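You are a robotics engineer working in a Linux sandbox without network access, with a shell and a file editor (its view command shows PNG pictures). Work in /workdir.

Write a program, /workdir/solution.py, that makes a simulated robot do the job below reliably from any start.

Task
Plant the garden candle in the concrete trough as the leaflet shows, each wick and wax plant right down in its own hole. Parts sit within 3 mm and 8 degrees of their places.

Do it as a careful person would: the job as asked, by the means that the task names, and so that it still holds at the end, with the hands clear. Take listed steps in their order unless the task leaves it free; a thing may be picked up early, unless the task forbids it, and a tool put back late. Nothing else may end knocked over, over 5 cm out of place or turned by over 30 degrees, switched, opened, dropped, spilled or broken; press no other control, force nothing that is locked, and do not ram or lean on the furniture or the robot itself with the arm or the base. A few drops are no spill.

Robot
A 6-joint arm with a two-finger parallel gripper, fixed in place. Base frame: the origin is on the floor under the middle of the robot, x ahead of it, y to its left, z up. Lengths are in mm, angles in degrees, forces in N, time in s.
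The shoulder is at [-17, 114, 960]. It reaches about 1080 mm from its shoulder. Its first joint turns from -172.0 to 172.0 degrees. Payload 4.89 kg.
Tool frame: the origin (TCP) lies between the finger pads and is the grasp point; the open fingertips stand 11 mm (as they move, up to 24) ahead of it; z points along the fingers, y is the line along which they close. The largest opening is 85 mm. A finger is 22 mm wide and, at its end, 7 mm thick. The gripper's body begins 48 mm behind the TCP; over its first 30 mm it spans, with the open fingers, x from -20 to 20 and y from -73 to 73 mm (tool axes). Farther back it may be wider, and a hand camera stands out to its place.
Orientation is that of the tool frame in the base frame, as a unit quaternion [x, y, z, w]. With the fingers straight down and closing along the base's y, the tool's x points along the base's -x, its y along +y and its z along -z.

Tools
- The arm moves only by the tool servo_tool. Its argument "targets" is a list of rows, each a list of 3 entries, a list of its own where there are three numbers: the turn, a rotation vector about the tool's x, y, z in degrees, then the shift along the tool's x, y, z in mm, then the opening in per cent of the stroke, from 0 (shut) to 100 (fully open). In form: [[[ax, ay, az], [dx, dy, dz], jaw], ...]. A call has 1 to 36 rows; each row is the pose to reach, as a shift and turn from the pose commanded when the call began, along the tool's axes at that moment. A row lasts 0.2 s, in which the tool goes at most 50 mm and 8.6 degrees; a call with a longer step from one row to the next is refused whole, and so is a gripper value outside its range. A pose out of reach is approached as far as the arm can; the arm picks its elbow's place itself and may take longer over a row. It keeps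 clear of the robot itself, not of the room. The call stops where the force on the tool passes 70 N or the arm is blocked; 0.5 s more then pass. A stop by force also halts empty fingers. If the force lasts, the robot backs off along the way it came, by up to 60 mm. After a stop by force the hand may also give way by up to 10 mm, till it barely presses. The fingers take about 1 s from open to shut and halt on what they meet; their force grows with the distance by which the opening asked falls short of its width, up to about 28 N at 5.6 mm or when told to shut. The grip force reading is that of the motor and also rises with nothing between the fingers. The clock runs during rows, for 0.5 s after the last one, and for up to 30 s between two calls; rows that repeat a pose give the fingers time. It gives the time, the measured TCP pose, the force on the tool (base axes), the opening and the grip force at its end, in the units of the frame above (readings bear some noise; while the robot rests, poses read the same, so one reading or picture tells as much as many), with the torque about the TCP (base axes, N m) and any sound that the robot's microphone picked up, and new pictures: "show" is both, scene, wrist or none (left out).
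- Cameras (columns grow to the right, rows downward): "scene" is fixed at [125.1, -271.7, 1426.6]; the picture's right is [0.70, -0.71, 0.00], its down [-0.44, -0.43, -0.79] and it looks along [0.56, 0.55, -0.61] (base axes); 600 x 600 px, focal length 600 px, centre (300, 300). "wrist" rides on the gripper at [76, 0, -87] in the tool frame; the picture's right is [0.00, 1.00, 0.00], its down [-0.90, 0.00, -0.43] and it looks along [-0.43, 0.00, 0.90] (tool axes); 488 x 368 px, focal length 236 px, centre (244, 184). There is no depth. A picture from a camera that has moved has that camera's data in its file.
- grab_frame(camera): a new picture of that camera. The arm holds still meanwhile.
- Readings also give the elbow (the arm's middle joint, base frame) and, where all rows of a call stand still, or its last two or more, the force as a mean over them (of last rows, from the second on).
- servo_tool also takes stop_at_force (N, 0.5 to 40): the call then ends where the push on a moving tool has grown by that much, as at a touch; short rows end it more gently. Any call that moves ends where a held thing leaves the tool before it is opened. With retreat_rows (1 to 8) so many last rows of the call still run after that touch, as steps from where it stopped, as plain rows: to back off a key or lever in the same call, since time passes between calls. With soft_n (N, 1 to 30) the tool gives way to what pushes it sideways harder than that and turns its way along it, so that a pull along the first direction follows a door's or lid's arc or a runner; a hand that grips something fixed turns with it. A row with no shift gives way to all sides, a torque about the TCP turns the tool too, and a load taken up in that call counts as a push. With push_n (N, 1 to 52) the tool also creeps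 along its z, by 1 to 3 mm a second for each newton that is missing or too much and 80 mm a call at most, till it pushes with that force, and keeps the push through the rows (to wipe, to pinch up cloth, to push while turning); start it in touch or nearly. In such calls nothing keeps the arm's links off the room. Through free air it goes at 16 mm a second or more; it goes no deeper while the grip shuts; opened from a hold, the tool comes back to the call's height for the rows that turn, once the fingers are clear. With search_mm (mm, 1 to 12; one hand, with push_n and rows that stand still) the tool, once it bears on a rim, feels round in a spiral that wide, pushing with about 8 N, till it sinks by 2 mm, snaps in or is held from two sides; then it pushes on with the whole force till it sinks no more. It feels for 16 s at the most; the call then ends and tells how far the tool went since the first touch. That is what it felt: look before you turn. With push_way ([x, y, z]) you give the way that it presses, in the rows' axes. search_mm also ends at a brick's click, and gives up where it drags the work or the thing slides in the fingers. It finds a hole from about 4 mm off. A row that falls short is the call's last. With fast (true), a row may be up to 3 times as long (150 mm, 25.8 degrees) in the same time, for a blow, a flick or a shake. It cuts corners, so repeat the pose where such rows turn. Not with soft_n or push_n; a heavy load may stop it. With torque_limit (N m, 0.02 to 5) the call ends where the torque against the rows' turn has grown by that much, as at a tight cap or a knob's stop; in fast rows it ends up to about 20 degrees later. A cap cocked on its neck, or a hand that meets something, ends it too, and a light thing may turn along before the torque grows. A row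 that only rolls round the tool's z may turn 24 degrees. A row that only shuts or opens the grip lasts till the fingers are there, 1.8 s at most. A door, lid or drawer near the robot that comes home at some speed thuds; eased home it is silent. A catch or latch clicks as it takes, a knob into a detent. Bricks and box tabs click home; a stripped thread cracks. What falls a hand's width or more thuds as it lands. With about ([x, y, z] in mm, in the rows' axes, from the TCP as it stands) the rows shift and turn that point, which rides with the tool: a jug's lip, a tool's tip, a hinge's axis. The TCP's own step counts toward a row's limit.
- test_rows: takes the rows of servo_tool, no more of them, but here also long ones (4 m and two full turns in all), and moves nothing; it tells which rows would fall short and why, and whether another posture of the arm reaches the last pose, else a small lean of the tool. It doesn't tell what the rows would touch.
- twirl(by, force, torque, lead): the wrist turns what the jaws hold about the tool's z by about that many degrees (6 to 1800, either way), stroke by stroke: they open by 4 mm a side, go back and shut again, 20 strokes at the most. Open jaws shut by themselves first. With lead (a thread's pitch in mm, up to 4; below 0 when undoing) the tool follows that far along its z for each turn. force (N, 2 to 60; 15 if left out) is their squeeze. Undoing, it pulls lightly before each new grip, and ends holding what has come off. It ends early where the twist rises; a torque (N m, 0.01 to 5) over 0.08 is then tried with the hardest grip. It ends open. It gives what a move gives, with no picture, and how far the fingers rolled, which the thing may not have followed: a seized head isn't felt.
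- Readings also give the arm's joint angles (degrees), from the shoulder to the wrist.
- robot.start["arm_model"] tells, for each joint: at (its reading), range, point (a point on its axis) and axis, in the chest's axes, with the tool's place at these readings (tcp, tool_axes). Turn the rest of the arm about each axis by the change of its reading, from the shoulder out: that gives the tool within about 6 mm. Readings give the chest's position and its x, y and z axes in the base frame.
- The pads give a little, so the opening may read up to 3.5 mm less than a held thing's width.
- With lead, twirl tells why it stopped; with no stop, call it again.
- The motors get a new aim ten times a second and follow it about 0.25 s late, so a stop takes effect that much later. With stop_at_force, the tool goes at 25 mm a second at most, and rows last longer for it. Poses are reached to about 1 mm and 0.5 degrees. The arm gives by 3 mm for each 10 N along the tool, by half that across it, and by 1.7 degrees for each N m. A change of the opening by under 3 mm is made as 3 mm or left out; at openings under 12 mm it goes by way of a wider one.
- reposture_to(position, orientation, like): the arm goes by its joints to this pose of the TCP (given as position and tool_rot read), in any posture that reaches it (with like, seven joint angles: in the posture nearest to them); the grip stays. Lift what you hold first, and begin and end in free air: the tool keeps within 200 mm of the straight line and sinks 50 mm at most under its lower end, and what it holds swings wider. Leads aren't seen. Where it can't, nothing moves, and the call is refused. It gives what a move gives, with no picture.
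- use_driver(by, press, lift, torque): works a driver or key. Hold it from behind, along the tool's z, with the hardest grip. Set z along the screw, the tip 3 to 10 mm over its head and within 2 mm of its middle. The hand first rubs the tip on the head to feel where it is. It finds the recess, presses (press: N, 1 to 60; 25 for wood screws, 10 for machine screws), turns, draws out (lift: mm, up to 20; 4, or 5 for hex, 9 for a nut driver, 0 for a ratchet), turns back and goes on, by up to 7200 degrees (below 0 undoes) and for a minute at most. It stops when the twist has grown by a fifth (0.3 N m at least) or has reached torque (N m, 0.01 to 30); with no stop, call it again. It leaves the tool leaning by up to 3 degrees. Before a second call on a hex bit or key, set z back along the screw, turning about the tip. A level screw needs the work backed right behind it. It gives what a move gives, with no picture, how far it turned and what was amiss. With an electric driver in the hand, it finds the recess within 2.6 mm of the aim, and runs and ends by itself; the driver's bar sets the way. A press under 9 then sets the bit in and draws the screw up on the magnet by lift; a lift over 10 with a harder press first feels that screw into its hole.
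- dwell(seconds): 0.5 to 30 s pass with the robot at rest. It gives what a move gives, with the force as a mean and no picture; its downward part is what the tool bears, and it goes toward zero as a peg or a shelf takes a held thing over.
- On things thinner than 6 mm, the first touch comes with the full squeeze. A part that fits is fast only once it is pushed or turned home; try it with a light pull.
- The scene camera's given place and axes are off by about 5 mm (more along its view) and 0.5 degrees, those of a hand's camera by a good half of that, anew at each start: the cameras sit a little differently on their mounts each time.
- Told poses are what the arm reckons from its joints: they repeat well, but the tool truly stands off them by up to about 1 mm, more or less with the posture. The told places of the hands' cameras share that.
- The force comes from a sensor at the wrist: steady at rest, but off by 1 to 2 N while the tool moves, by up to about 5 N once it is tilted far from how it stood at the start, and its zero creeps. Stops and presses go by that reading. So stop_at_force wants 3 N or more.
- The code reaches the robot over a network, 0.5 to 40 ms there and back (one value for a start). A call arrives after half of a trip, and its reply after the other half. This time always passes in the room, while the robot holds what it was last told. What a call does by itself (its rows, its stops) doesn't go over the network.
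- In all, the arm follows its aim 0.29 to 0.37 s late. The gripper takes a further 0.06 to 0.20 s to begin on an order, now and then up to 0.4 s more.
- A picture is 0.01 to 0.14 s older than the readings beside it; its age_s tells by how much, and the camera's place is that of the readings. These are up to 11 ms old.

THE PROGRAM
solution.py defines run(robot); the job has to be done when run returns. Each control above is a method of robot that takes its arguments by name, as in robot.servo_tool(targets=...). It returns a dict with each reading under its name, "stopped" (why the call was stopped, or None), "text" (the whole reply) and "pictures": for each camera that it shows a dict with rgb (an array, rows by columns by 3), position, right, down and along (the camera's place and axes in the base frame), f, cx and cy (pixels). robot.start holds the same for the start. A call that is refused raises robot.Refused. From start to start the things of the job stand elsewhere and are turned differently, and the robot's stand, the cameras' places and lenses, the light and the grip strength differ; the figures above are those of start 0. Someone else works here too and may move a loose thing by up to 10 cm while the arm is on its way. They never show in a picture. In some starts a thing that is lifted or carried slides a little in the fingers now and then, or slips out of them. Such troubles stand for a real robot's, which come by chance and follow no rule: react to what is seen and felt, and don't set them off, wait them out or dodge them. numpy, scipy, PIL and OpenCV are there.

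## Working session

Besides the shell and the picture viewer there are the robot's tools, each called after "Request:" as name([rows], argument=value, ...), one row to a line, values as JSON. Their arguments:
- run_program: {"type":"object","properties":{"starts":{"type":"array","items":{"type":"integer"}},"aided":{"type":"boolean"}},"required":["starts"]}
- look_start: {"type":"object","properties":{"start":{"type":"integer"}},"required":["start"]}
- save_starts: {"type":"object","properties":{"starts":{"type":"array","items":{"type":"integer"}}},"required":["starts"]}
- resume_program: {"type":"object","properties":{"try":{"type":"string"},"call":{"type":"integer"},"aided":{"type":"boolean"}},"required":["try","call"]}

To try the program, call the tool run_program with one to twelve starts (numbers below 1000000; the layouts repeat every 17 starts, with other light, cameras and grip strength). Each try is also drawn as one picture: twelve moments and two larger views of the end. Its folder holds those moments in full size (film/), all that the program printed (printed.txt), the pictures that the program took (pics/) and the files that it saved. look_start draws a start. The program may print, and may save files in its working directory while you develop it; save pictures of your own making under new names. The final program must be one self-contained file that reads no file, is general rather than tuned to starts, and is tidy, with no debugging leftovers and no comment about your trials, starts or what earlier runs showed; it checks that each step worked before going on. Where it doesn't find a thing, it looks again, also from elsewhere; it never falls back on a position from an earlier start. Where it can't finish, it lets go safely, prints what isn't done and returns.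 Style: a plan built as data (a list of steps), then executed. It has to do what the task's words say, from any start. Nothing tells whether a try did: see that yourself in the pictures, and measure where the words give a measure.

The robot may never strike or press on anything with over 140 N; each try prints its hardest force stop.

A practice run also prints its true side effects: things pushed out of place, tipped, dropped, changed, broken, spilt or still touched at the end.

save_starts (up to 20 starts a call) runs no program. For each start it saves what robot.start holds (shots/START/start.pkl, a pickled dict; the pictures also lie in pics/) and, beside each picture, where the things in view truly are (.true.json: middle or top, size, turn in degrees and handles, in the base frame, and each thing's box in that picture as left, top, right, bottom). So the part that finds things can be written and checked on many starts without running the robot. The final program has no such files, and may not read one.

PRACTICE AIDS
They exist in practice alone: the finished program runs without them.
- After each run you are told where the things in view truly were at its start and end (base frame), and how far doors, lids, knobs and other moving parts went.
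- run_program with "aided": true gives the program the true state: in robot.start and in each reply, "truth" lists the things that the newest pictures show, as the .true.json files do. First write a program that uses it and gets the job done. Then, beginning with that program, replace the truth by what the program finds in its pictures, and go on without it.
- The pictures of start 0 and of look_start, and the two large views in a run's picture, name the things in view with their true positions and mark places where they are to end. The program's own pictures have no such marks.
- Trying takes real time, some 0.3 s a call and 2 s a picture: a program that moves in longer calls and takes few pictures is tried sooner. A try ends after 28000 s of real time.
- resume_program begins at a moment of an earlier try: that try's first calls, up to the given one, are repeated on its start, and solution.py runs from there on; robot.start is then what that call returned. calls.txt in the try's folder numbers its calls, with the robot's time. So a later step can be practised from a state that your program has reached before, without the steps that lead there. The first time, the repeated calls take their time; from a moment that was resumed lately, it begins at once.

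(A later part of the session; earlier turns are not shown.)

Request:
run_program(starts=[5100,5101,5102,5103,5104,5105,5106,5107,5108])

```text
start 5100: the program ran to its end; ended at 558 s after 224 calls; force stops 0; side effects: none; picture: runs/024_start5100/film.png
truly, at the start (base frame, mm): concrete candle trough middle [816.0, 220.0, 763.0], turned -95.0 degrees; tall wax cactus middle [687.0, 313.0, 775.0], turned 107.0 degrees; purple wax rosette middle [606.0, -72.0, 759.0], turned 71.0 degrees; round wax cactus middle [966.0, 495.0, 764.0], turned -84.0 degrees; orange wax rosette middle [646.0, 401.0, 759.0], turned -171.0 degrees; pink wax bloom middle [589.0, 205.0, 759.0], turned 123.0 degrees; teal wax rosette middle [745.0, -61.0, 756.0], turned -35.0 degrees; yellow wax bloom middle [659.0, 195.0, 759.0], turned -174.0 degrees; wooden tube wick middle [733.0, 532.0, 771.0], turned -84.0 degrees; wooden tube wick middle [739.0, 475.0, 771.0], turned -84.0 degrees
truly, at the end (base frame, mm): concrete candle trough middle [817.0, 220.0, 763.0], turned -95.0 degrees; tall wax cactus middle [851.0, 297.0, 803.0], turned 152.0 degrees; purple wax rosette middle [846.0, 245.0, 787.0], turned 116.0 degrees; round wax cactus middle [841.0, 191.0, 792.0], turned -174.0 degrees; orange wax rosette middle [836.0, 138.0, 787.0], turned -171.0 degrees; pink wax bloom middle [799.0, 316.0, 787.0], turned 48.0 degrees; teal wax rosette middle [791.0, 222.0, 787.0], turned 25.0 degrees; yellow wax bloom middle [783.0, 130.0, 787.0], turned -159.0 degrees; wooden tube wick middle [799.0, 175.0, 792.0], turned -113.0 degrees; wooden tube wick middle [807.0, 269.0, 792.0], turned -112.0 degrees
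truly, parts that move: brown carton left wall turns from 90 (shut) to 0 (open) degrees: 2 at the start, 2 to 2 on the way, 2 at the end; brown carton left bottom flap turns from 90 (shut) to 0 (open) degrees: 0 at the start, 0 to 0 on the way, 0 at the end; brown carton left top flap turns from 90 (shut) to 0 (open) degrees: 0 at the start, 0 to 0 on the way, 0 at the end; brown carton front top flap turns from 90 (shut) to 0 (open) degrees: 0 at the start, 0 to 0 on the way, 0 at the end
All wicks and plants are in their holes.

start 5101: the program ran to its end; ended at 582 s after 230 calls; force stops 0; side effects: none; picture: runs/024_start5101/film.png
truly, at the start (base frame, mm): concrete candle trough middle [671.0, 257.0, 763.0], turned 88.0 degrees; tall wax cactus middle [790.0, -3.0, 775.0], turned 74.0 degrees; purple wax rosette middle [682.0, -100.0, 759.0], turned -25.0 degrees; round wax cactus middle [457.0, 259.0, 764.0], turned 101.0 degrees; orange wax rosette middle [600.0, 600.0, 759.0], turned -29.0 degrees; pink wax bloom middle [528.0, 114.0, 759.0], turned 164.0 degrees; teal wax rosette middle [530.0, 196.0, 759.0], turned 137.0 degrees; yellow wax bloom middle [499.0, 337.0, 759.0], turned 102.0 degrees; wooden tube wick middle [578.0, 495.0, 771.0], turned -90.0 degrees; wooden tube wick middle [577.0, 437.0, 771.0], turned -90.0 degrees
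truly, at the end (base frame, mm): concrete candle trough middle [671.0, 257.0, 763.0], turned 88.0 degrees; tall wax cactus middle [641.0, 178.0, 803.0], turned 89.0 degrees; purple wax rosette middle [644.0, 231.0, 787.0], turned 46.0 degrees; round wax cactus middle [645.0, 285.0, 792.0], turned 74.0 degrees; orange wax rosette middle [646.0, 338.0, 787.0], turned 90.0 degrees; pink wax bloom middle [694.0, 164.0, 787.0], turned -106.0 degrees; teal wax rosette middle [697.0, 256.0, 787.0], turned -103.0 degrees; yellow wax bloom middle [700.0, 350.0, 787.0], turned 87.0 degrees; wooden tube wick middle [686.0, 303.0, 792.0], turned -90.0 degrees; wooden tube wick middle [684.0, 210.0, 792.0], turned -105.0 degrees; plant board middle [608.0, 15.0, 750.0], turned -90.0 degrees; plant board middle [578.0, 466.0, 750.0], turned -90.0 degrees
truly, parts that move: brown carton left bottom flap turns from 90 (shut) to 0 (open) degrees: 0 at the start, 0 to 0 on the way, 0 at the end; brown carton left wall turns from 90 (shut) to 0 (open) degrees: 2 at the start, 2 to 2 on the way, 2 at the end; brown carton left top flap turns from 90 (shut) to 0 (open) degrees: 0 at the start, 0 to 0 on the way, 0 at the end; brown carton front top flap turns from 90 (shut) to 0 (open) degrees: 0 at the start, 0 to 0 on the way, 0 at the end
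All wicks and plants are in their holes.

start 5102: the program ran to its end; ended at 576 s after 235 calls; force stops 0; side effects: none; picture: runs/024_start5102/film.png
truly, at the start (base frame, mm): concrete candle trough middle [679.0, 255.0, 763.0], turned -76.0 degrees; tall wax cactus middle [588.0, 86.0, 775.0], turned 55.0 degrees; purple wax rosette middle [601.0, 12.0, 759.0], turned -138.0 degrees; round wax cactus middle [693.0, 605.0, 764.0], turned -54.0 degrees; orange wax rosette middle [514.0, 524.0, 759.0], turned -11.0 degrees; pink wax bloom middle [513.0, 233.0, 759.0], turned 163.0 degrees; teal wax rosette middle [827.0, -159.0, 760.0], turned 4.0 degrees; yellow wax bloom middle [598.0, 562.0, 759.0], turned 115.0 degrees; wooden tube wick middle [658.0, 494.0, 771.0], turned -90.0 degrees; wooden tube wick middle [658.0, 436.0, 771.0], turned -90.0 degrees; pink melt box middle [573.0, -235.0, 757.0], turned -4.0 degrees; blue taper box middle [598.0, -150.0, 753.0], turned 2.0 degrees; white votive box middle [758.0, -205.0, 760.0], turned -82.0 degrees; brown carton left wall middle [628.0, -375.0, 748.0], turned to 2.0 degrees (shut 90.0, open 0.0); brown carton left bottom flap middle [543.0, -375.0, 748.0], turned to 0.0 degrees (shut 90.0, open 0.0); brown carton left top flap middle [713.0, -375.0, 748.0], turned to 0.0 degrees (shut 90.0, open 0.0)
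truly, at the end (base frame, mm): concrete candle trough middle [679.0, 255.0, 763.0], turned -76.0 degrees; tall wax cactus middle [686.0, 339.0, 803.0], turned 48.0 degrees; purple wax rosette middle [699.0, 288.0, 787.0], turned -138.0 degrees; round wax cactus middle [712.0, 236.0, 792.0], turned 37.0 degrees; orange wax rosette middle [724.0, 184.0, 787.0], turned -56.0 degrees; pink wax bloom middle [632.0, 340.0, 787.0], turned 164.0 degrees; teal wax rosette middle [654.0, 250.0, 787.0], turned -45.0 degrees; yellow wax bloom middle [676.0, 159.0, 787.0], turned -65.0 degrees; wooden tube wick middle [677.0, 206.0, 792.0], turned -121.0 degrees; wooden tube wick middle [654.0, 298.0, 792.0], turned -105.0 degrees; plant board middle [658.0, 465.0, 750.0], turned -90.0 degrees
truly, parts that move: brown carton left wall turns from 90 (shut) to 0 (open) degrees: 2 at the start, 2 to 2 on the way, 2 at the end; brown carton left bottom flap turns from 90 (shut) to 0 (open) degrees: 0 at the start, 0 to 0 on the way, 0 at the end; brown carton left top flap turns from 90 (shut) to 0 (open) degrees: 0 at the start, 0 to 0 on the way, 0 at the end; brown carton front bottom flap turns from 90 (shut) to 0 (open) degrees: 0 at the start, 0 to 0 on the way, 0 at the end; brown carton front top flap turns from 90 (shut) to 0 (open) degrees: 0 at the start, 0 to 0 on the way, 0 at the end
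All wicks and plants are in their holes.

start 5103: the program ran to its end; ended at 571 s after 230 calls; force stops 0; side effects: none; picture: runs/024_start5103/film.png
truly, at the start (base frame, mm): concrete candle trough middle [753.0, 278.0, 763.0], turned -90.0 degrees; tall wax cactus middle [576.0, 38.0, 775.0], turned 131.0 degrees; purple wax rosette middle [577.0, 207.0, 759.0], turned 170.0 degrees; round wax cactus middle [733.0, 654.0, 759.0], turned -33.0 degrees; orange wax rosette middle [597.0, 332.0, 759.0], turned -150.0 degrees; pink wax bloom middle [603.0, -31.0, 759.0], turned 126.0 degrees; teal wax rosette middle [646.0, 185.0, 759.0], turned -75.0 degrees; yellow wax bloom middle [585.0, 422.0, 759.0], turned 75.0 degrees; wooden tube wick middle [653.0, 579.0, 771.0], turned -96.0 degrees; wooden tube wick middle [647.0, 521.0, 771.0], turned -96.0 degrees; blue taper box middle [648.0, -100.0, 753.0], turned 2.0 degrees; pink melt box middle [623.0, -185.0, 757.0], turned -4.0 degrees; plant board middle [708.0, 65.0, 750.0], turned -90.0 degrees; brown carton left bottom flap middle [593.0, -325.0, 748.0], turned to 0.0 degrees (shut 90.0, open 0.0); brown carton front bottom flap middle [589.0, -355.0, 742.0], turned to 0.0 degrees (shut 90.0, open 0.0); brown carton left wall middle [678.0, -325.0, 748.0], turned to 2.0 degrees (shut 90.0, open 0.0)
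truly, at the end (base frame, mm): concrete candle trough middle [753.0, 279.0, 763.0], turned -90.0 degrees; tall wax cactus middle [780.0, 358.0, 803.0], turned 146.0 degrees; purple wax rosette middle [780.0, 306.0, 787.0], turned -85.0 degrees; round wax cactus middle [780.0, 252.0, 792.0], turned 74.0 degrees; orange wax rosette middle [780.0, 199.0, 787.0], turned 75.0 degrees; pink wax bloom middle [728.0, 371.0, 787.0], turned -99.0 degrees; teal wax rosette middle [727.0, 279.0, 787.0], turned -15.0 degrees; yellow wax bloom middle [726.0, 186.0, 787.0], turned 31.0 degrees; wooden tube wick middle [739.0, 231.0, 792.0], turned -127.0 degrees; wooden tube wick middle [739.0, 326.0, 792.0], turned -110.0 degrees; plant board middle [708.0, 65.0, 750.0], turned -90.0 degrees
truly, parts that move: brown carton left bottom flap turns from 90 (shut) to 0 (open) degrees: 0 at the start, 0 to 0 on the way, 0 at the end; brown carton front bottom flap turns from 90 (shut) to 0 (open) degrees: 0 at the start, 0 to 0 on the way, 0 at the end; brown carton left wall turns from 90 (shut) to 0 (open) degrees: 2 at the start, 2 to 2 on the way, 2 at the end; brown carton left top flap turns from 90 (shut) to 0 (open) degrees: 0 at the start, 0 to 0 on the way, 0 at the end; brown carton front top flap turns from 90 (shut) to 0 (open) degrees: 0 at the start, 0 to 0 on the way, 0 at the end
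All wicks and plants are in their holes.

start 5104: the program ran to its end; ended at 542 s after 217 calls; force stops 0; side effects: none; picture: runs/024_start5104/film.png
truly, at the start (base frame, mm): concrete candle trough middle [617.0, 147.0, 763.0], turned 2.0 degrees; tall wax cactus middle [740.0, 251.0, 775.0], turned -100.0 degrees; purple wax rosette middle [645.0, -79.0, 759.0], turned -14.0 degrees; round wax cactus middle [615.0, 251.0, 764.0], turned 178.0 degrees; orange wax rosette middle [703.0, 306.0, 759.0], turned -14.0 degrees; pink wax bloom middle [522.0, 260.0, 759.0], turned 128.0 degrees; teal wax rosette middle [805.0, -2.0, 759.0], turned 100.0 degrees; yellow wax bloom middle [602.0, 625.0, 759.0], turned 128.0 degrees; wooden tube wick middle [573.0, 457.0, 771.0], turned -74.0 degrees; wooden tube wick middle [589.0, 401.0, 771.0], turned -74.0 degrees; plant board middle [581.0, 429.0, 750.0], turned -74.0 degrees
truly, at the end (base frame, mm): concrete candle trough middle [617.0, 147.0, 763.0], turned 2.0 degrees; tall wax cactus middle [536.0, 172.0, 803.0], turned 95.0 degrees; purple wax rosette middle [589.0, 173.0, 787.0], turned 16.0 degrees; round wax cactus middle [643.0, 175.0, 792.0], turned -174.0 degrees; orange wax rosette middle [696.0, 176.0, 787.0], turned -74.0 degrees; pink wax bloom middle [525.0, 119.0, 787.0], turned -22.0 degrees; teal wax rosette middle [618.0, 121.0, 787.0], turned 145.0 degrees; yellow wax bloom middle [710.0, 124.0, 787.0], turned 54.0 degrees; wooden tube wick middle [664.0, 134.0, 792.0], turned -104.0 degrees; wooden tube wick middle [571.0, 131.0, 792.0], turned -59.0 degrees; plant board middle [581.0, 429.0, 750.0], turned -74.0 degrees; plant board middle [658.0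, 15.0, 750.0], turned -90.0 degrees
truly, parts that move: brown carton left bottom flap turns from 90 (shut) to 0 (open) degrees: 0 at the start, 0 to 0 on the way, 0 at the end; brown carton front bottom flap turns from 90 (shut) to 0 (open) degrees: 0 at the start, 0 to 0 on the way, 0 at the end; brown carton left top flap turns from 90 (shut) to 0 (open) degrees: 0 at the start, 0 to 0 on the way, 0 at the end; brown carton left wall turns from 90 (shut) to 0 (open) degrees: 2 at the start, 2 to 2 on the way, 2 at the end
All wicks and plants are in their holes.

start 5105: the program ran to its end; ended at 609 s after 243 calls; force stops 0; side effects: none; picture: runs/024_start5105/film.png
truly, at the start (base frame, mm): concrete candle trough middle [713.0, 207.0, 763.0], turned -79.0 degrees; tall wax cactus middle [790.0, 28.0, 775.0], turned 53.0 degrees; purple wax rosette middle [533.0, 184.0, 759.0], turned -36.0 degrees; round wax cactus middle [524.0, 313.0, 764.0], turned 25.0 degrees; orange wax rosette middle [715.0, 532.0, 759.0], turned 176.0 degrees; pink wax bloom middle [515.0, -75.0, 759.0], turned 35.0 degrees; teal wax rosette middle [525.0, 37.0, 759.0], turned 169.0 degrees; yellow wax bloom middle [636.0, 519.0, 759.0], turned 81.0 degrees; wooden tube wick middle [658.0, 444.0, 771.0], turned -90.0 degrees; wooden tube wick middle [658.0, 386.0, 771.0], turned -90.0 degrees; plant board middle [658.0, -35.0, 750.0], turned -90.0 degrees; blue taper box middle [598.0, -200.0, 753.0], turned 2.0 degrees
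truly, at the end (base frame, mm): concrete candle trough middle [713.0, 207.0, 763.0], turned -79.0 degrees; tall wax cactus middle [723.0, 291.0, 803.0], turned 83.0 degrees; purple wax rosette middle [734.0, 239.0, 787.0], turned -21.0 degrees; round wax cactus middle [745.0, 186.0, 792.0], turned 26.0 degrees; orange wax rosette middle [755.0, 134.0, 787.0], turned 147.0 degrees; pink wax bloom middle [669.0, 293.0, 787.0], turned -100.0 degrees; teal wax rosette middle [687.0, 202.0, 787.0], turned 168.0 degrees; yellow wax bloom middle [705.0, 110.0, 787.0], turned -73.0 degrees; wooden tube wick middle [690.0, 251.0, 792.0], turned -105.0 degrees; wooden tube wick middle [708.0, 158.0, 792.0], turned -112.0 degrees; plant board middle [658.0, 415.0, 750.0], turned -90.0 degrees; plant board middle [658.0, -35.0, 750.0], turned -90.0 degrees
truly, parts that move: brown carton left top flap turns from 90 (shut) to 0 (open) degrees: 0 at the start, 0 to 0 on the way, 0 at the end; brown carton left wall turns from 90 (shut) to 0 (open) degrees: 2 at the start, 2 to 2 on the way, 2 at the end; brown carton left bottom flap turns from 90 (shut) to 0 (open) degrees: 0 at the start, 0 to 0 on the way, 0 at the end
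yellow bloom: it slipped from the fingers
All wicks and plants are in their holes.

start 5106: the program ran to its end; ended at 542 s after 216 calls; force stops 0; side effects: none; picture: runs/024_start5106/film.png
truly, at the start (base frame, mm): concrete candle trough middle [701.0, 299.0, 763.0], turned 173.0 degrees; tall wax cactus middle [815.0, 154.0, 775.0], turned -169.0 degrees; purple wax rosette middle [730.0, 150.0, 759.0], turned 130.0 degrees; round wax cactus middle [894.0, 393.0, 764.0], turned -34.0 degrees; orange wax rosette middle [572.0, 505.0, 759.0], turned 112.0 degrees; pink wax bloom middle [566.0, -59.0, 759.0], turned -77.0 degrees; teal wax rosette middle [601.0, 160.0, 759.0], turned -105.0 degrees; yellow wax bloom middle [692.0, 631.0, 759.0], turned 162.0 degrees; wooden tube wick middle [708.0, 494.0, 771.0], turned -90.0 degrees; wooden tube wick middle [708.0, 436.0, 771.0], turned -90.0 degrees; blue taper box middle [648.0, -150.0, 753.0], turned 2.0 degrees; plant board middle [708.0, 15.0, 750.0], turned -90.0 degrees; pink melt box middle [623.0, -235.0, 757.0], turned -4.0 degrees; white votive box middle [808.0, -205.0, 760.0], turned -82.0 degrees
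truly, at the end (base frame, mm): concrete candle trough middle [701.0, 299.0, 763.0], turned 173.0 degrees; tall wax cactus middle [777.0, 263.0, 803.0], turned -138.0 degrees; purple wax rosette middle [725.0, 269.0, 787.0], turned 71.0 degrees; round wax cactus middle [671.0, 275.0, 792.0], turned -34.0 degrees; orange wax rosette middle [618.0, 282.0, 787.0], turned 7.0 degrees; pink wax bloom middle [796.0, 313.0, 787.0], turned 163.0 degrees; teal wax rosette middle [704.0, 325.0, 787.0], turned -151.0 degrees; yellow wax bloom middle [612.0, 336.0, 787.0], turned 161.0 degrees; wooden tube wick middle [656.0, 319.0, 792.0], turned -119.0 degrees; wooden tube wick middle [749.0, 307.0, 792.0], turned -90.0 degrees
truly, parts that move: brown carton left bottom flap turns from 90 (shut) to 0 (open) degrees: 0 at the start, 0 to 0 on the way, 0 at the end; brown carton left wall turns from 90 (shut) to 0 (open) degrees: 2 at the start, 2 to 2 on the way, 2 at the end; brown carton left top flap turns from 90 (shut) to 0 (open) degrees: 0 at the start, 0 to 0 on the way, 0 at the end
All wicks and plants are in their holes.

start 5107: the program ran to its end; ended at 655 s after 256 calls; force stops 0; side effects: none; picture: runs/024_start5107/film.png
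truly, at the start (base frame, mm): concrete candle trough middle [769.0, 260.0, 763.0], turned -90.0 degrees; tall wax cactus middle [818.0, -104.0, 775.0], turned 102.0 degrees; purple wax rosette middle [726.0, -102.0, 761.0], turned 157.0 degrees; round wax cactus middle [657.0, 208.0, 764.0], turned 145.0 degrees; orange wax rosette middle [712.0, 612.0, 759.0], turned -156.0 degrees; pink wax bloom middle [555.0, 94.0, 759.0], turned -128.0 degrees; teal wax rosette middle [809.0, 109.0, 759.0], turned 5.0 degrees; yellow wax bloom middle [557.0, 304.0, 759.0], turned -125.0 degrees; wooden tube wick middle [743.0, 512.0, 771.0], turned -82.0 degrees; wooden tube wick middle [752.0, 454.0, 771.0], turned -82.0 degrees; pink melt box middle [623.0, -235.0, 757.0], turned -4.0 degrees; blue taper box middle [648.0, -150.0, 753.0], turned 2.0 degrees; brown carton left bottom flap middle [593.0, -375.0, 748.0], turned to 0.0 degrees (shut 90.0, open 0.0); brown carton front bottom flap middle [589.0, -405.0, 742.0], turned to 0.0 degrees (shut 90.0, open 0.0); brown carton left wall middle [678.0, -375.0, 748.0], turned to 2.0 degrees (shut 90.0, open 0.0); brown carton middle [678.0, -405.0, 742.0], turned -90.0 degrees
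truly, at the end (base frame, mm): concrete candle trough middle [770.0, 260.0, 763.0], turned -90.0 degrees; tall wax cactus middle [796.0, 340.0, 803.0], turned 117.0 degrees; purple wax rosette middle [797.0, 287.0, 787.0], turned -106.0 degrees; round wax cactus middle [797.0, 233.0, 792.0], turned 145.0 degrees; orange wax rosette middle [798.0, 181.0, 787.0], turned -51.0 degrees; pink wax bloom middle [743.0, 353.0, 787.0], turned -143.0 degrees; teal wax rosette middle [743.0, 260.0, 787.0], turned -44.0 degrees; yellow wax bloom middle [745.0, 167.0, 787.0], turned 116.0 degrees; wooden tube wick middle [756.0, 213.0, 792.0], turned -109.0 degrees; wooden tube wick middle [755.0, 307.0, 792.0], turned -99.0 degrees
truly, parts that move: brown carton left bottom flap turns from 90 (shut) to 0 (open) degrees: 0 at the start, 0 to 0 on the way, 0 at the end; brown carton front bottom flap turns from 90 (shut) to 0 (open) degrees: 0 at the start, 0 to 0 on the way, 0 at the end; brown carton left wall turns from 90 (shut) to 0 (open) degrees: 2 at the start, 2 to 2 on the way, 2 at the end; brown carton left top flap turns from 90 (shut) to 0 (open) degrees: 0 at the start, 0 to 0 on the way, 0 at the end; brown carton front top flap turns from 90 (shut) to 0 (open) degrees: 0 at the start, 0 to 0 on the way, 0 at the end
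All wicks and plants are in their holes.

start 5108: the program ran to its end; ended at 586 s after 234 calls; force stops 0; side effects: none; picture: runs/024_start5108/film.png
truly, at the start (base frame, mm): concrete candle trough middle [664.0, 317.0, 763.0], turned 179.0 degrees; tall wax cactus middle [790.0, 95.0, 775.0], turned 12.0 degrees; purple wax rosette middle [663.0, 209.0, 759.0], turned 173.0 degrees; round wax cactus middle [696.0, 135.0, 764.0], turned 28.0 degrees; orange wax rosette middle [518.0, 473.0, 759.0], turned -29.0 degrees; pink wax bloom middle [523.0, 204.0, 759.0], turned 27.0 degrees; teal wax rosette middle [552.0, 115.0, 759.0], turned -111.0 degrees; yellow wax bloom middle [881.0, 496.0, 758.0], turned 83.0 degrees; wooden tube wick middle [716.0, 516.0, 771.0], turned -97.0 degrees; wooden tube wick middle [709.0, 458.0, 771.0], turned -97.0 degrees; plant board middle [658.0, 15.0, 750.0], turned -90.0 degrees; blue taper box middle [598.0, -150.0, 753.0], turned 2.0 degrees; pink melt box middle [573.0, -235.0, 757.0], turned -4.0 degrees; white votive box middle [758.0, -205.0, 760.0], turned -82.0 degrees; garden candle leaflet middle [948.0, 173.0, 873.0], turned -88.0 degrees
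truly, at the end (base frame, mm): concrete candle trough middle [665.0, 317.0, 763.0], turned 179.0 degrees; tall wax cactus middle [744.0, 288.0, 803.0], turned 43.0 degrees; purple wax rosette middle [691.0, 289.0, 787.0], turned -127.0 degrees; round wax cactus middle [637.0, 291.0, 792.0], turned -32.0 degrees; orange wax rosette middle [584.0, 292.0, 787.0], turned 16.0 degrees; pink wax bloom middle [758.0, 342.0, 787.0], turned -122.0 degrees; teal wax rosette middle [665.0, 343.0, 787.0], turned -81.0 degrees; yellow wax bloom middle [572.0, 345.0, 787.0], turned -151.0 degrees; wooden tube wick middle [618.0, 332.0, 792.0], turned -98.0 degrees; wooden tube wick middle [712.0, 330.0, 792.0], turned -127.0 degrees; plant board middle [658.0, 15.0, 750.0], turned -90.0 degrees
truly, parts that move: brown carton left bottom flap turns from 90 (shut) to 0 (open) degrees: 0 at the start, 0 to 0 on the way, 0 at the end; brown carton front bottom flap turns from 90 (shut) to 0 (open) degrees: 0 at the start, 0 to 0 on the way, 0 at the end; brown carton left top flap turns from 90 (shut) to 0 (open) degrees: 0 at the start, 0 to 0 on the way, 0 at the end; brown carton left wall turns from 90 (shut) to 0 (open) degrees: 2 at the start, 2 to 2 on the way, 2 at the end
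All wicks and plants are in their holes.
```

Request:
run_program(starts=[5109,5110,5111,5112,5113,5114,5115,5116])

```text
start 5109: the program ran to its end; ended at 549 s after 219 calls; force stops 0; side effects: none; picture: runs/025_start5109/film.png
truly, at the start (base frame, mm): concrete candle trough middle [700.0, 236.0, 763.0], turned -172.0 degrees; tall wax cactus middle [880.0, 11.0, 752.0], turned 88.0 degrees; purple wax rosette middle [615.0, -13.0, 759.0], turned -104.0 degrees; round wax cactus middle [610.0, 561.0, 764.0], turned 180.0 degrees; orange wax rosette middle [775.0, 554.0, 759.0], turned -91.0 degrees; pink wax bloom middle [691.0, 88.0, 766.0], turned 93.0 degrees; teal wax rosette middle [557.0, 57.0, 759.0], turned -176.0 degrees; yellow wax bloom middle [586.0, 445.0, 759.0], turned -11.0 degrees; wooden tube wick middle [740.0, 440.0, 771.0], turned -92.0 degrees; wooden tube wick middle [738.0, 382.0, 771.0], turned -92.0 degrees; plant board middle [749.0, 57.0, 750.0], turned -92.0 degrees; blue taper box middle [648.0, -100.0, 753.0], turned 2.0 degrees; pink melt box middle [623.0, -185.0, 757.0], turned -4.0 degrees; white votive box middle [808.0, -155.0, 760.0], turned -82.0 degrees
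truly, at the end (base frame, mm): concrete candle trough middle [700.0, 236.0, 763.0], turned -172.0 degrees; tall wax cactus middle [783.0, 221.0, 803.0], turned -165.0 degrees; purple wax rosette middle [730.0, 213.0, 787.0], turned -134.0 degrees; round wax cactus middle [677.0, 205.0, 792.0], turned 165.0 degrees; orange wax rosette middle [625.0, 198.0, 787.0], turned 179.0 degrees; pink wax bloom middle [788.0, 276.0, 787.0], turned 108.0 degrees; teal wax rosette middle [696.0, 262.0, 787.0], turned -86.0 degrees; yellow wax bloom middle [604.0, 248.0, 787.0], turned -55.0 degrees; wooden tube wick middle [652.0, 243.0, 792.0], turned -123.0 degrees; wooden tube wick middle [744.0, 257.0, 792.0], turned -107.0 degrees
truly, parts that move: brown carton left bottom flap turns from 90 (shut) to 0 (open) degrees: 0 at the start, 0 to 0 on the way, 0 at the end; brown carton front bottom flap turns from 90 (shut) to 0 (open) degrees: 0 at the start, 0 to 0 on the way, 0 at the end; brown carton left wall turns from 90 (shut) to 0 (open) degrees: 2 at the start, 2 to 2 on the way, 2 at the end; brown carton left top flap turns from 90 (shut) to 0 (open) degrees: 0 at the start, 0 to 0 on the way, 0 at the end; brown carton front top flap turns from 90 (shut) to 0 (open) degrees: 0 at the start, 0 to 0 on the way, 0 at the end
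All wicks and plants are in their holes.

start 5110: the program ran to its end; ended at 665 s after 255 calls; force stops 0; side effects: none; picture: runs/025_start5110/film.png
truly, at the start (base frame, mm): concrete candle trough middle [706.0, 215.0, 763.0], turned -91.0 degrees; tall wax cactus middle [610.0, 243.0, 775.0], turned -18.0 degrees; purple wax rosette middle [504.0, 220.0, 759.0], turned 170.0 degrees; round wax cactus middle [610.0, 617.0, 764.0], turned -60.0 degrees; orange wax rosette middle [531.0, 397.0, 759.0], turned -16.0 degrees; pink wax bloom middle [584.0, -103.0, 758.0], turned 24.0 degrees; teal wax rosette middle [585.0, 316.0, 759.0], turned -27.0 degrees; yellow wax bloom middle [724.0, 360.0, 759.0], turned -174.0 degrees; wooden tube wick middle [665.0, 482.0, 771.0], turned -91.0 degrees; wooden tube wick middle [664.0, 424.0, 771.0], turned -91.0 degrees; plant board middle [664.0, 453.0, 750.0], turned -91.0 degrees; plant board middle [586.0, -3.0, 750.0], turned -77.0 degrees
truly, at the end (base frame, mm): concrete candle trough middle [706.0, 215.0, 763.0], turned -91.0 degrees; tall wax cactus middle [734.0, 294.0, 803.0], turned -18.0 degrees; purple wax rosette middle [734.0, 242.0, 787.0], turned 140.0 degrees; round wax cactus middle [732.0, 188.0, 792.0], turned -59.0 degrees; orange wax rosette middle [732.0, 135.0, 787.0], turned -90.0 degrees; pink wax bloom middle [682.0, 308.0, 787.0], turned 29.0 degrees; teal wax rosette middle [680.0, 216.0, 787.0], turned 93.0 degrees; yellow wax bloom middle [679.0, 122.0, 787.0], turned -59.0 degrees; wooden tube wick middle [691.0, 169.0, 792.0], turned -121.0 degrees; wooden tube wick middle [693.0, 263.0, 792.0], turned -106.0 degrees; plant board middle [586.0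, -3.0, 750.0], turned -77.0 degrees; plant board middle [664.0, 453.0, 750.0], turned -91.0 degrees
truly, parts that move: brown carton left bottom flap turns from 90 (shut) to 0 (open) degrees: 0 at the start, 0 to 0 on the way, 0 at the end; brown carton front bottom flap turns from 90 (shut) to 0 (open) degrees: 0 at the start, 0 to 0 on the way, 0 at the end; brown carton left top flap turns from 90 (shut) to 0 (open) degrees: 0 at the start, 0 to 0 on the way, 0 at the end; brown carton left wall turns from 90 (shut) to 0 (open) degrees: 2 at the start, 2 to 2 on the way, 2 at the end; brown carton front top flap turns from 90 (shut) to 0 (open) degrees: 0 at the start, 0 to 0 on the way, 0 at the end
All wicks and plants are in their holes.

start 5111: the program ran to its end; ended at 596 s after 236 calls; force stops 0; side effects: none; picture: runs/025_start5111/film.png
truly, at the start (base frame, mm): concrete candle trough middle [772.0, 243.0, 763.0], turned -89.0 degrees; tall wax cactus middle [803.0, -31.0, 752.0], turned 87.0 degrees; purple wax rosette middle [606.0, 159.0, 760.0], turned -169.0 degrees; round wax cactus middle [568.0, 465.0, 764.0], turned -166.0 degrees; orange wax rosette middle [733.0, 639.0, 759.0], turned -58.0 degrees; pink wax bloom middle [651.0, 230.0, 759.0], turned 94.0 degrees; teal wax rosette middle [582.0, -80.0, 759.0], turned 11.0 degrees; yellow wax bloom middle [573.0, 307.0, 759.0], turned 30.0 degrees; wooden tube wick middle [735.0, 514.0, 771.0], turned -86.0 degrees; wooden tube wick middle [740.0, 457.0, 771.0], turned -86.0 degrees; plant board middle [671.0, 19.0, 750.0], turned -93.0 degrees; blue taper box middle [648.0, -150.0, 753.0], turned 2.0 degrees; pink melt box middle [623.0, -235.0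, 757.0], turned -4.0 degrees; white votive box middle [808.0, -205.0, 760.0], turned -82.0 degrees
truly, at the end (base frame, mm): concrete candle trough middle [772.0, 243.0, 763.0], turned -89.0 degrees; tall wax cactus middle [798.0, 323.0, 803.0], turned 135.0 degrees; purple wax rosette middle [799.0, 271.0, 787.0], turned -135.0 degrees; round wax cactus middle [799.0, 216.0, 792.0], turned 149.0 degrees; orange wax rosette middle [800.0, 163.0, 787.0], turned -89.0 degrees; pink wax bloom middle [745.0, 336.0, 787.0], turned 139.0 degrees; teal wax rosette middle [745.0, 243.0, 787.0], turned -4.0 degrees; yellow wax bloom middle [747.0, 149.0, 787.0], turned -135.0 degrees; wooden tube wick middle [759.0, 196.0, 792.0], turned -115.0 degrees; wooden tube wick middle [757.0, 290.0, 792.0], turned -102.0 degrees; plant board middle [671.0, 19.0, 750.0], turned -93.0 degrees
truly, parts that move: brown carton left bottom flap turns from 90 (shut) to 0 (open) degrees: 0 at the start, 0 to 0 on the way, 0 at the end; brown carton left wall turns from 90 (shut) to 0 (open) degrees: 2 at the start, 2 to 2 on the way, 2 at the end; brown carton left top flap turns from 90 (shut) to 0 (open) degrees: 0 at the start, 0 to 0 on the way, 0 at the end
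All wicks and plants are in their holes.

start 5112: the program ran to its end; ended at 702 s after 264 calls; force stops 0; side effects: none; picture: runs/025_start5112/film.png
truly, at the start (base frame, mm): concrete candle trough middle [544.0, 302.0, 763.0], turned 97.0 degrees; tall wax cactus middle [542.0, -16.0, 752.0], turned -13.0 degrees; purple wax rosette middle [414.0, 311.0, 759.0], turned -6.0 degrees; round wax cactus middle [661.0, 409.0, 764.0], turned -104.0 degrees; orange wax rosette middle [437.0, 603.0, 759.0], turned -35.0 degrees; pink wax bloom middle [441.0, 23.0, 759.0], turned -56.0 degrees; teal wax rosette middle [639.0, 201.0, 760.0], turned 162.0 degrees; yellow wax bloom middle [682.0, 618.0, 759.0], turned 17.0 degrees; wooden tube wick middle [558.0, 544.0, 771.0], turned -90.0 degrees; wooden tube wick middle [558.0, 486.0, 771.0], turned -90.0 degrees; plant board middle [558.0, 515.0, 750.0], turned -90.0 degrees
truly, at the end (base frame, mm): concrete candle trough middle [544.0, 302.0, 763.0], turned 97.0 degrees; tall wax cactus middle [527.0, 219.0, 803.0], turned -39.0 degrees; purple wax rosette middle [520.0, 272.0, 787.0], turned 114.0 degrees; round wax cactus middle [514.0, 326.0, 792.0], turned -149.0 degrees; orange wax rosette middle [509.0, 379.0, 787.0], turned 70.0 degrees; pink wax bloom middle [581.0, 213.0, 787.0], turned 64.0 degrees; teal wax rosette middle [570.0, 305.0, 787.0], turned -179.0 degrees; yellow wax bloom middle [559.0, 398.0, 787.0], turned 16.0 degrees; wooden tube wick middle [553.0, 351.0, 792.0], turned -120.0 degrees; wooden tube wick middle [563.0, 257.0, 792.0], turned -120.0 degrees; plant board middle [605.0, 71.0, 750.0], turned -102.0 degrees; plant board middle [558.0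, 515.0, 750.0], turned -90.0 degrees; blue taper box middle [498.0, -100.0, 753.0], turned 2.0 degrees; garden candle leaflet middle [818.0, 292.0, 873.0], turned -90.0 degrees
truly, parts that move: brown carton left bottom flap turns from 90 (shut) to 0 (open) degrees: 0 at the start, 0 to 0 on the way, 0 at the end; brown carton left wall turns from 90 (shut) to 0 (open) degrees: 2 at the start, 2 to 2 on the way, 2 at the end; brown carton left top flap turns from 90 (shut) to 0 (open) degrees: 0 at the start, 0 to 0 on the way, 0 at the end; brown carton front top flap turns from 90 (shut) to 0 (open) degrees: 0 at the start, 0 to 0 on the way, 0 at the end
tall cactus: it slipped from the fingers
All wicks and plants are in their holes.

start 5113: the program ran to its end; ended at 1439 s after 473 calls; force stops 0; side effects: none; picture: runs/025_start5113/film.png
truly, at the start (base frame, mm): concrete candle trough middle [723.0, 309.0, 763.0], turned -91.0 degrees; tall wax cactus middle [844.0, 280.0, 775.0], turned 103.0 degrees; purple wax rosette middle [582.0, 134.0, 759.0], turned -144.0 degrees; round wax cactus middle [581.0, 349.0, 764.0], turned -66.0 degrees; orange wax rosette middle [566.0, 425.0, 759.0], turned -118.0 degrees; pink wax bloom middle [592.0, -56.0, 758.0], turned 86.0 degrees; teal wax rosette middle [739.0, -50.0, 760.0], turned 137.0 degrees; yellow wax bloom middle [880.0, 622.0, 759.0], turned 107.0 degrees; wooden tube wick middle [711.0, 541.0, 771.0], turned -89.0 degrees; wooden tube wick middle [711.0, 483.0, 771.0], turned -89.0 degrees; plant board middle [728.0, 57.0, 750.0], turned -102.0 degrees; blue taper box middle [648.0, -100.0, 753.0], turned 2.0 degrees; pink melt box middle [623.0, -185.0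, 757.0], turned -4.0 degrees
truly, at the end (base frame, mm): concrete candle trough middle [723.0, 309.0, 763.0], turned -91.0 degrees; tall wax cactus middle [751.0, 388.0, 803.0], turned 105.0 degrees; purple wax rosette middle [751.0, 336.0, 787.0], turned -143.0 degrees; round wax cactus middle [750.0, 281.0, 792.0], turned 9.0 degrees; orange wax rosette middle [749.0, 229.0, 787.0], turned 77.0 degrees; pink wax bloom middle [699.0, 402.0, 787.0], turned 150.0 degrees; teal wax rosette middle [697.0, 310.0, 787.0], turned -75.0 degrees; yellow wax bloom middle [877.0, 698.0, 759.0], turned -109.0 degrees; wooden tube wick middle [708.0, 262.0, 792.0], turned -89.0 degrees; wooden tube wick middle [710.0, 356.0, 792.0], turned -119.0 degrees; plant board middle [728.0, 57.0, 750.0], turned -102.0 degrees
truly, parts that move: brown carton left bottom flap turns from 90 (shut) to 0 (open) degrees: 0 at the start, 0 to 0 on the way, 0 at the end; brown carton front bottom flap turns from 90 (shut) to 0 (open) degrees: 0 at the start, 0 to 0 on the way, 0 at the end; brown carton left wall turns from 90 (shut) to 0 (open) degrees: 2 at the start, 2 to 2 on the way, 2 at the end; brown carton left top flap turns from 90 (shut) to 0 (open) degrees: 0 at the start, 0 to 0 on the way, 0 at the end; brown carton front top flap turns from 90 (shut) to 0 (open) degrees: 0 at the start, 0 to 0 on the way, 0 at the end
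yellow bloom: the fingers can't get at it
yellow bloom: the fingers can't get at it
yellow bloom: the fingers can't get at it
yellow bloom: the fingers can't get at it
yellow bloom: the fingers can't get at it
yellow bloom: the fingers can't get at it
yellow bloom: the fingers can't get at it
yellow bloom: the fingers can't get at it
yellow bloom: the fingers can't get at it
yellow bloom: the fingers can't get at it
yellow bloom: the fingers can't get at it
yellow bloom: the fingers can't get at it
yellow bloom: the fingers can't get at it
yellow bloom: the fingers can't get at it
yellow bloom: the fingers can't get at it
yellow bloom: the fingers can't get at it
yellow bloom: the fingers can't get at it
yellow bloom: the fingers can't get at it
yellow bloom: the fingers can't get at it
yellow bloom: the fingers can't get at it
yellow bloom: the fingers can't get at it
yellow bloom: the fingers can't get at it
yellow bloom: the fingers can't get at it
yellow bloom: the fingers can't get at it
yellow bloom: the fingers can't get at it
yellow bloom: the fingers can't get at it
yellow bloom: the fingers can't get at it
yellow bloom: the fingers can't get at it
yellow bloom: the fingers can't get at it
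yellow bloom: the fingers can't get at it
yellow bloom: the fingers can't get at it
yellow bloom: the fingers can't get at it
yellow bloom: the fingers can't get at it
yellow bloom: the fingers can't get at it
yellow bloom: the fingers can't get at it
yellow bloom: the fingers can't get at it
yellow bloom: the fingers can't get at it
yellow bloom: the fingers can't get at it
yellow bloom: the fingers can't get at it
yellow bloom: the fingers can't get at it
Not done: yellow bloom

start 5114: the program ran to its end; ended at 576 s after 233 calls; force stops 0; side effects: none; picture: runs/025_start5114/film.png
truly, at the start (base frame, mm): concrete candle trough middle [612.0, 228.0, 763.0], turned -33.0 degrees; tall wax cactus middle [519.0, 56.0, 775.0], turned 22.0 degrees; purple wax rosette middle [825.0, -43.0, 760.0], turned 156.0 degrees; round wax cactus middle [775.0, 536.0, 764.0], turned 43.0 degrees; orange wax rosette middle [671.0, 555.0, 759.0], turned 45.0 degrees; pink wax bloom middle [503.0, -34.0, 759.0], turned -48.0 degrees; teal wax rosette middle [617.0, -82.0, 759.0], turned 72.0 degrees; yellow wax bloom middle [518.0, 555.0, 759.0], turned 123.0 degrees; wooden tube wick middle [643.0, 461.0, 771.0], turned -96.0 degrees; wooden tube wick middle [636.0, 403.0, 771.0], turned -96.0 degrees; blue taper box middle [598.0, -150.0, 753.0], turned 2.0 degrees; pink melt box middle [573.0, -235.0, 757.0], turned -4.0 degrees; plant board middle [658.0, 15.0, 750.0], turned -90.0 degrees; brown carton left bottom flap middle [543.0, -375.0, 748.0], turned to 0.0 degrees (shut 90.0, open 0.0); white votive box middle [758.0, -205.0, 760.0], turned -82.0 degrees; brown carton left wall middle [628.0, -375.0, 748.0], turned to 2.0 degrees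 (shut 90.0, open 0.0)
truly, at the end (base frame, mm): concrete candle trough middle [612.0, 228.0, 763.0], turned -33.0 degrees; tall wax cactus middle [560.0, 295.0, 803.0], turned 67.0 degrees; purple wax rosette middle [605.0, 265.0, 787.0], turned 114.0 degrees; round wax cactus middle [649.0, 235.0, 792.0], turned 104.0 degrees; orange wax rosette middle [693.0, 207.0, 787.0], turned 44.0 degrees; pink wax bloom middle [520.0, 258.0, 787.0], turned -18.0 degrees; teal wax rosette middle [597.0, 206.0, 787.0], turned 12.0 degrees; yellow wax bloom middle [675.0, 155.0, 787.0], turned 152.0 degrees; wooden tube wick middle [644.0, 190.0, 792.0], turned -110.0 degrees; wooden tube wick middle [565.0, 242.0, 792.0], turned -127.0 degrees; plant board middle [639.0, 432.0, 750.0], turned -96.0 degrees; plant board middle [658.0, 15.0, 750.0], turned -90.0 degrees
truly, parts that move: brown carton left bottom flap turns from 90 (shut) to 0 (open) degrees: 0 at the start, 0 to 0 on the way, 0 at the end; brown carton left wall turns from 90 (shut) to 0 (open) degrees: 2 at the start, 2 to 2 on the way, 2 at the end; brown carton front bottom flap turns from 90 (shut) to 0 (open) degrees: 0 at the start, 0 to 0 on the way, 0 at the end; brown carton left top flap turns from 90 (shut) to 0 (open) degrees: 0 at the start, 0 to 0 on the way, 0 at the end; brown carton front top flap turns from 90 (shut) to 0 (open) degrees: 0 at the start, 0 to 0 on the way, 0 at the end
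All wicks and plants are in their holes.

start 5115: the program ran to its end; ended at 693 s after 279 calls; force stops 0; side effects: none; picture: runs/025_start5115/film.png
truly, at the start (base frame, mm): concrete candle trough middle [605.0, 393.0, 763.0], turned -165.0 degrees; tall wax cactus middle [692.0, 216.0, 775.0], turned 171.0 degrees; purple wax rosette middle [516.0, 229.0, 759.0], turned 67.0 degrees; round wax cactus middle [724.0, 667.0, 764.0], turned -103.0 degrees; orange wax rosette middle [574.0, 694.0, 759.0], turned -102.0 degrees; pink wax bloom middle [444.0, 66.0, 758.0], turned 83.0 degrees; teal wax rosette middle [666.0, 13.0, 759.0], turned -90.0 degrees; yellow wax bloom middle [723.0, 533.0, 759.0], turned -54.0 degrees; wooden tube wick middle [608.0, 594.0, 771.0], turned -90.0 degrees; wooden tube wick middle [608.0, 536.0, 771.0], turned -90.0 degrees; plant board middle [608.0, 565.0, 750.0], turned -90.0 degrees
truly, at the end (base frame, mm): concrete candle trough middle [605.0, 393.0, 763.0], turned -165.0 degrees; tall wax cactus middle [689.0, 388.0, 803.0], turned 126.0 degrees; purple wax rosette middle [638.0, 374.0, 787.0], turned 112.0 degrees; round wax cactus middle [586.0, 361.0, 792.0], turned 153.0 degrees; orange wax rosette middle [535.0, 346.0, 787.0], turned -178.0 degrees; pink wax bloom middle [688.0, 442.0, 787.0], turned 60.0 degrees; teal wax rosette middle [598.0, 419.0, 787.0], turned 61.0 degrees; yellow wax bloom middle [508.0, 395.0, 787.0], turned 81.0 degrees; wooden tube wick middle [556.0, 395.0, 792.0], turned -90.0 degrees; wooden tube wick middle [647.0, 419.0, 792.0], turned -105.0 degrees; plant board middle [608.0, 115.0, 750.0], turned -90.0 degrees; blue taper box middle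 [548.0, -50.0, 753.0], turned 2.0 degrees
truly, parts that move: brown carton left bottom flap turns from 90 (shut) to 0 (open) degrees: 0 at the start, 0 to 0 on the way, 0 at the end; brown carton front bottom flap turns from 90 (shut) to 0 (open) degrees: 0 at the start, 0 to 0 on the way, 0 at the end; brown carton left wall turns from 90 (shut) to 0 (open) degrees: 2 at the start, 2 to 2 on the way, 2 at the end; brown carton left top flap turns from 90 (shut) to 0 (open) degrees: 0 at the start, 0 to 0 on the way, 0 at the end; brown carton front top flap turns from 90 (shut) to 0 (open) degrees: 0 at the start, 0 to 0 on the way, 0 at the end
All wicks and plants are in their holes.

start 5116: the program ran to its end; ended at 589 s after 236 calls; force stops 0; side effects: none; picture: runs/025_start5116/film.png
truly, at the start (base frame, mm): concrete candle trough middle [699.0, 250.0, 763.0], turned 43.0 degrees; tall wax cactus middle [648.0, -88.0, 775.0], turned 161.0 degrees; purple wax rosette middle [723.0, 154.0, 760.0], turned -140.0 degrees; round wax cactus middle [568.0, 525.0, 764.0], turned -178.0 degrees; orange wax rosette middle [884.0, 485.0, 759.0], turned -158.0 degrees; pink wax bloom middle [795.0, -81.0, 759.0], turned 141.0 degrees; teal wax rosette middle [547.0, -17.0, 759.0], turned -28.0 degrees; yellow wax bloom middle [740.0, 593.0, 759.0], turned -120.0 degrees; wooden tube wick middle [708.0, 494.0, 771.0], turned -90.0 degrees; wooden tube wick middle [708.0, 436.0, 771.0], turned -90.0 degrees; plant board middle [708.0, 465.0, 750.0], turned -90.0 degrees
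truly, at the end (base frame, mm): concrete candle trough middle [700.0, 250.0, 763.0], turned 43.0 degrees; tall wax cactus middle [623.0, 215.0, 803.0], turned -108.0 degrees; purple wax rosette middle [662.0, 251.0, 787.0], turned 0.0 degrees; round wax cactus middle [701.0, 287.0, 792.0], turned -149.0 degrees; orange wax rosette middle [739.0, 324.0, 787.0], turned -38.0 degrees; pink wax bloom middle [649.0, 167.0, 787.0], turned -159.0 degrees; teal wax rosette middle [718.0, 231.0, 787.0], turned 77.0 degrees; yellow wax bloom middle [785.0, 295.0, 787.0], turned 120.0 degrees; wooden tube wick middle [743.0, 272.0, 792.0], turned -120.0 degrees; wooden tube wick middle [675.0, 207.0, 792.0], turned -105.0 degrees
truly, parts that move: brown carton left bottom flap turns from 90 (shut) to 0 (open) degrees: 0 at the start, 0 to 0 on the way, 0 at the end; brown carton left top flap turns from 90 (shut) to 0 (open) degrees: 0 at the start, 0 to 0 on the way, 0 at the end; brown carton left wall turns from 90 (shut) to 0 (open) degrees: 2 at the start, 2 to 2 on the way, 2 at the end; brown carton front top flap turns from 90 (shut) to 0 (open) degrees: 0 at the start, 0 to 0 on the way, 0 at the end
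All wicks and plants are in their holes.
```

View /workdir/runs/025_start5113/film.png

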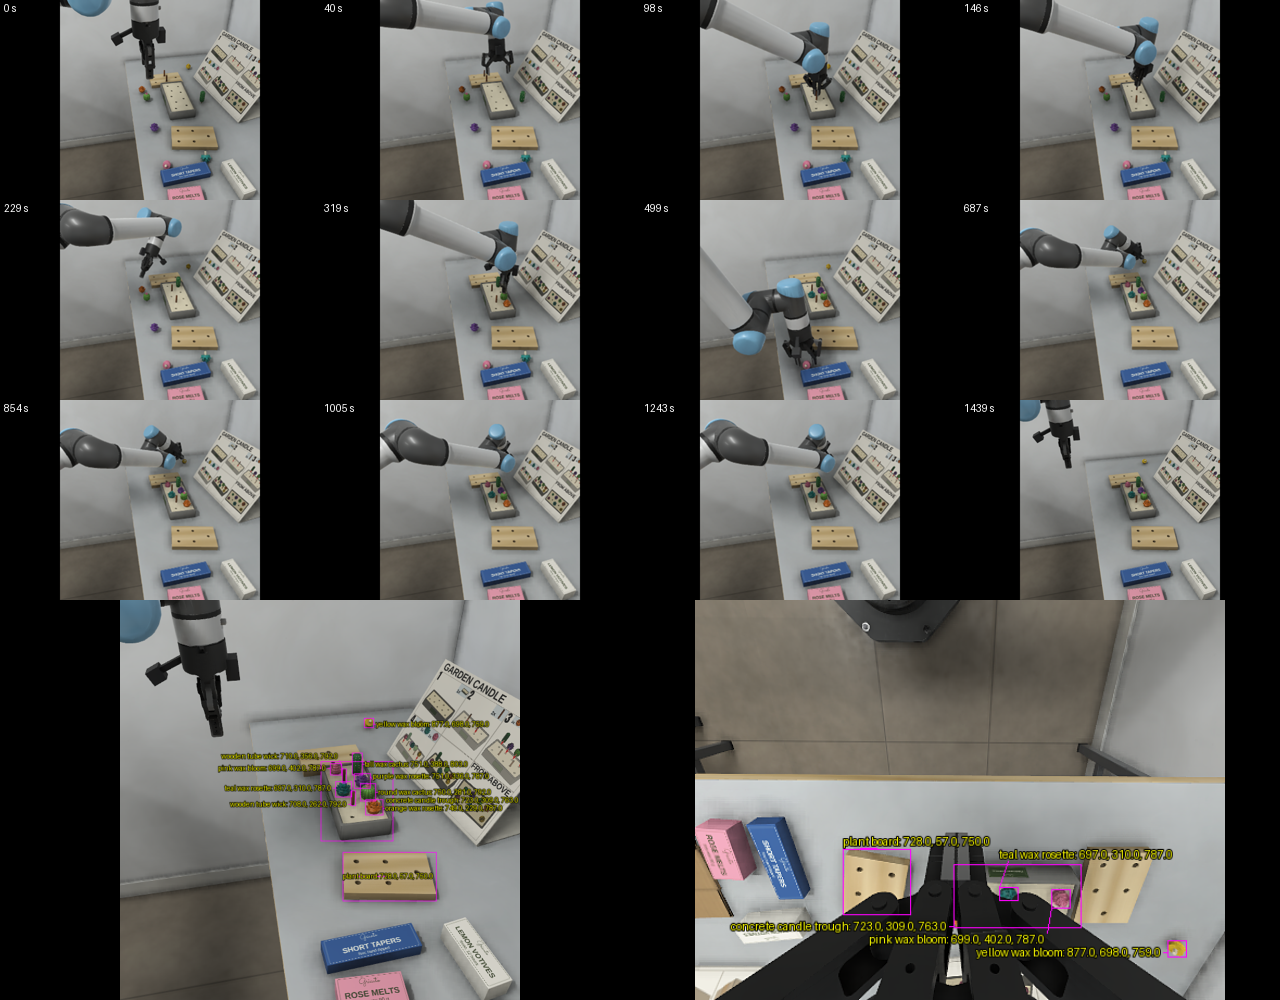

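```bash
cd /workdir; ls runs/025_start5113 runs/025_start5113/pics | head -30; ls runs/025_start5113/pics | wc -l; sed -n 190,235p runs/025_start5113/calls.txt | cut -c1-220
```

```text
runs/025_start5113:
calls.txt
film
film.png
pics
printed.txt
solution.py

runs/025_start5113/pics:
000_scene.json
000_scene.png
000_wrist.json
000_wrist.png
001_wrist.json
001_wrist.png
002_wrist.json
002_wrist.png
003_wrist.json
003_wrist.png
005_wrist.json
005_wrist.png
006_wrist.json
006_wrist.png
007_wrist.json
007_wrist.png
009_wrist.json
009_wrist.png
010_wrist.json
010_wrist.png
012_wrist.json
500
190 476.6 s servo_tool
191 481.7 s servo_tool
192 484.1 s servo_tool
193 489.1 s servo_tool
194 496.0 s servo_tool
195 496.9 s servo_tool
196 499.0 s servo_tool
197 500.2 s servo_tool
198 501.6 s servo_tool
199 504.5 s servo_tool
200 505.3 s servo_tool
201 508.5 s servo_tool
202 509.8 s servo_tool
203 511.6 s servo_tool
204 513.6 s servo_tool
205 516.2 s servo_tool
206 521.7 s servo_tool
207 526.1 s servo_tool
208 533.0 s servo_tool
209 535.0 s servo_tool
210 536.0 s servo_tool
211 538.1 s servo_tool
212 539.5 s servo_tool
213 540.9 s servo_tool
214 544.8 s servo_tool
215 550.0 s servo_tool
216 550.8 s servo_tool
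217 554.1 s servo_tool
218 556.3 s servo_tool
219 557.8 s servo_tool
220 559.4 s servo_tool
221 562.1 s servo_tool
222 563.2 s servo_tool
223 565.9 s servo_tool
224 568.1 s servo_tool
225 569.6 s servo_tool
226 571.8 s servo_tool
227 574.5 s servo_tool
228 576.8 s servo_tool
229 582.3 s servo_tool
230 584.4 s servo_tool
231 589.8 s servo_tool
232 592.8 s servo_tool
233 598.4 s servo_tool
234 603.6 s servo_tool
235 607.5 s servo_tool
```

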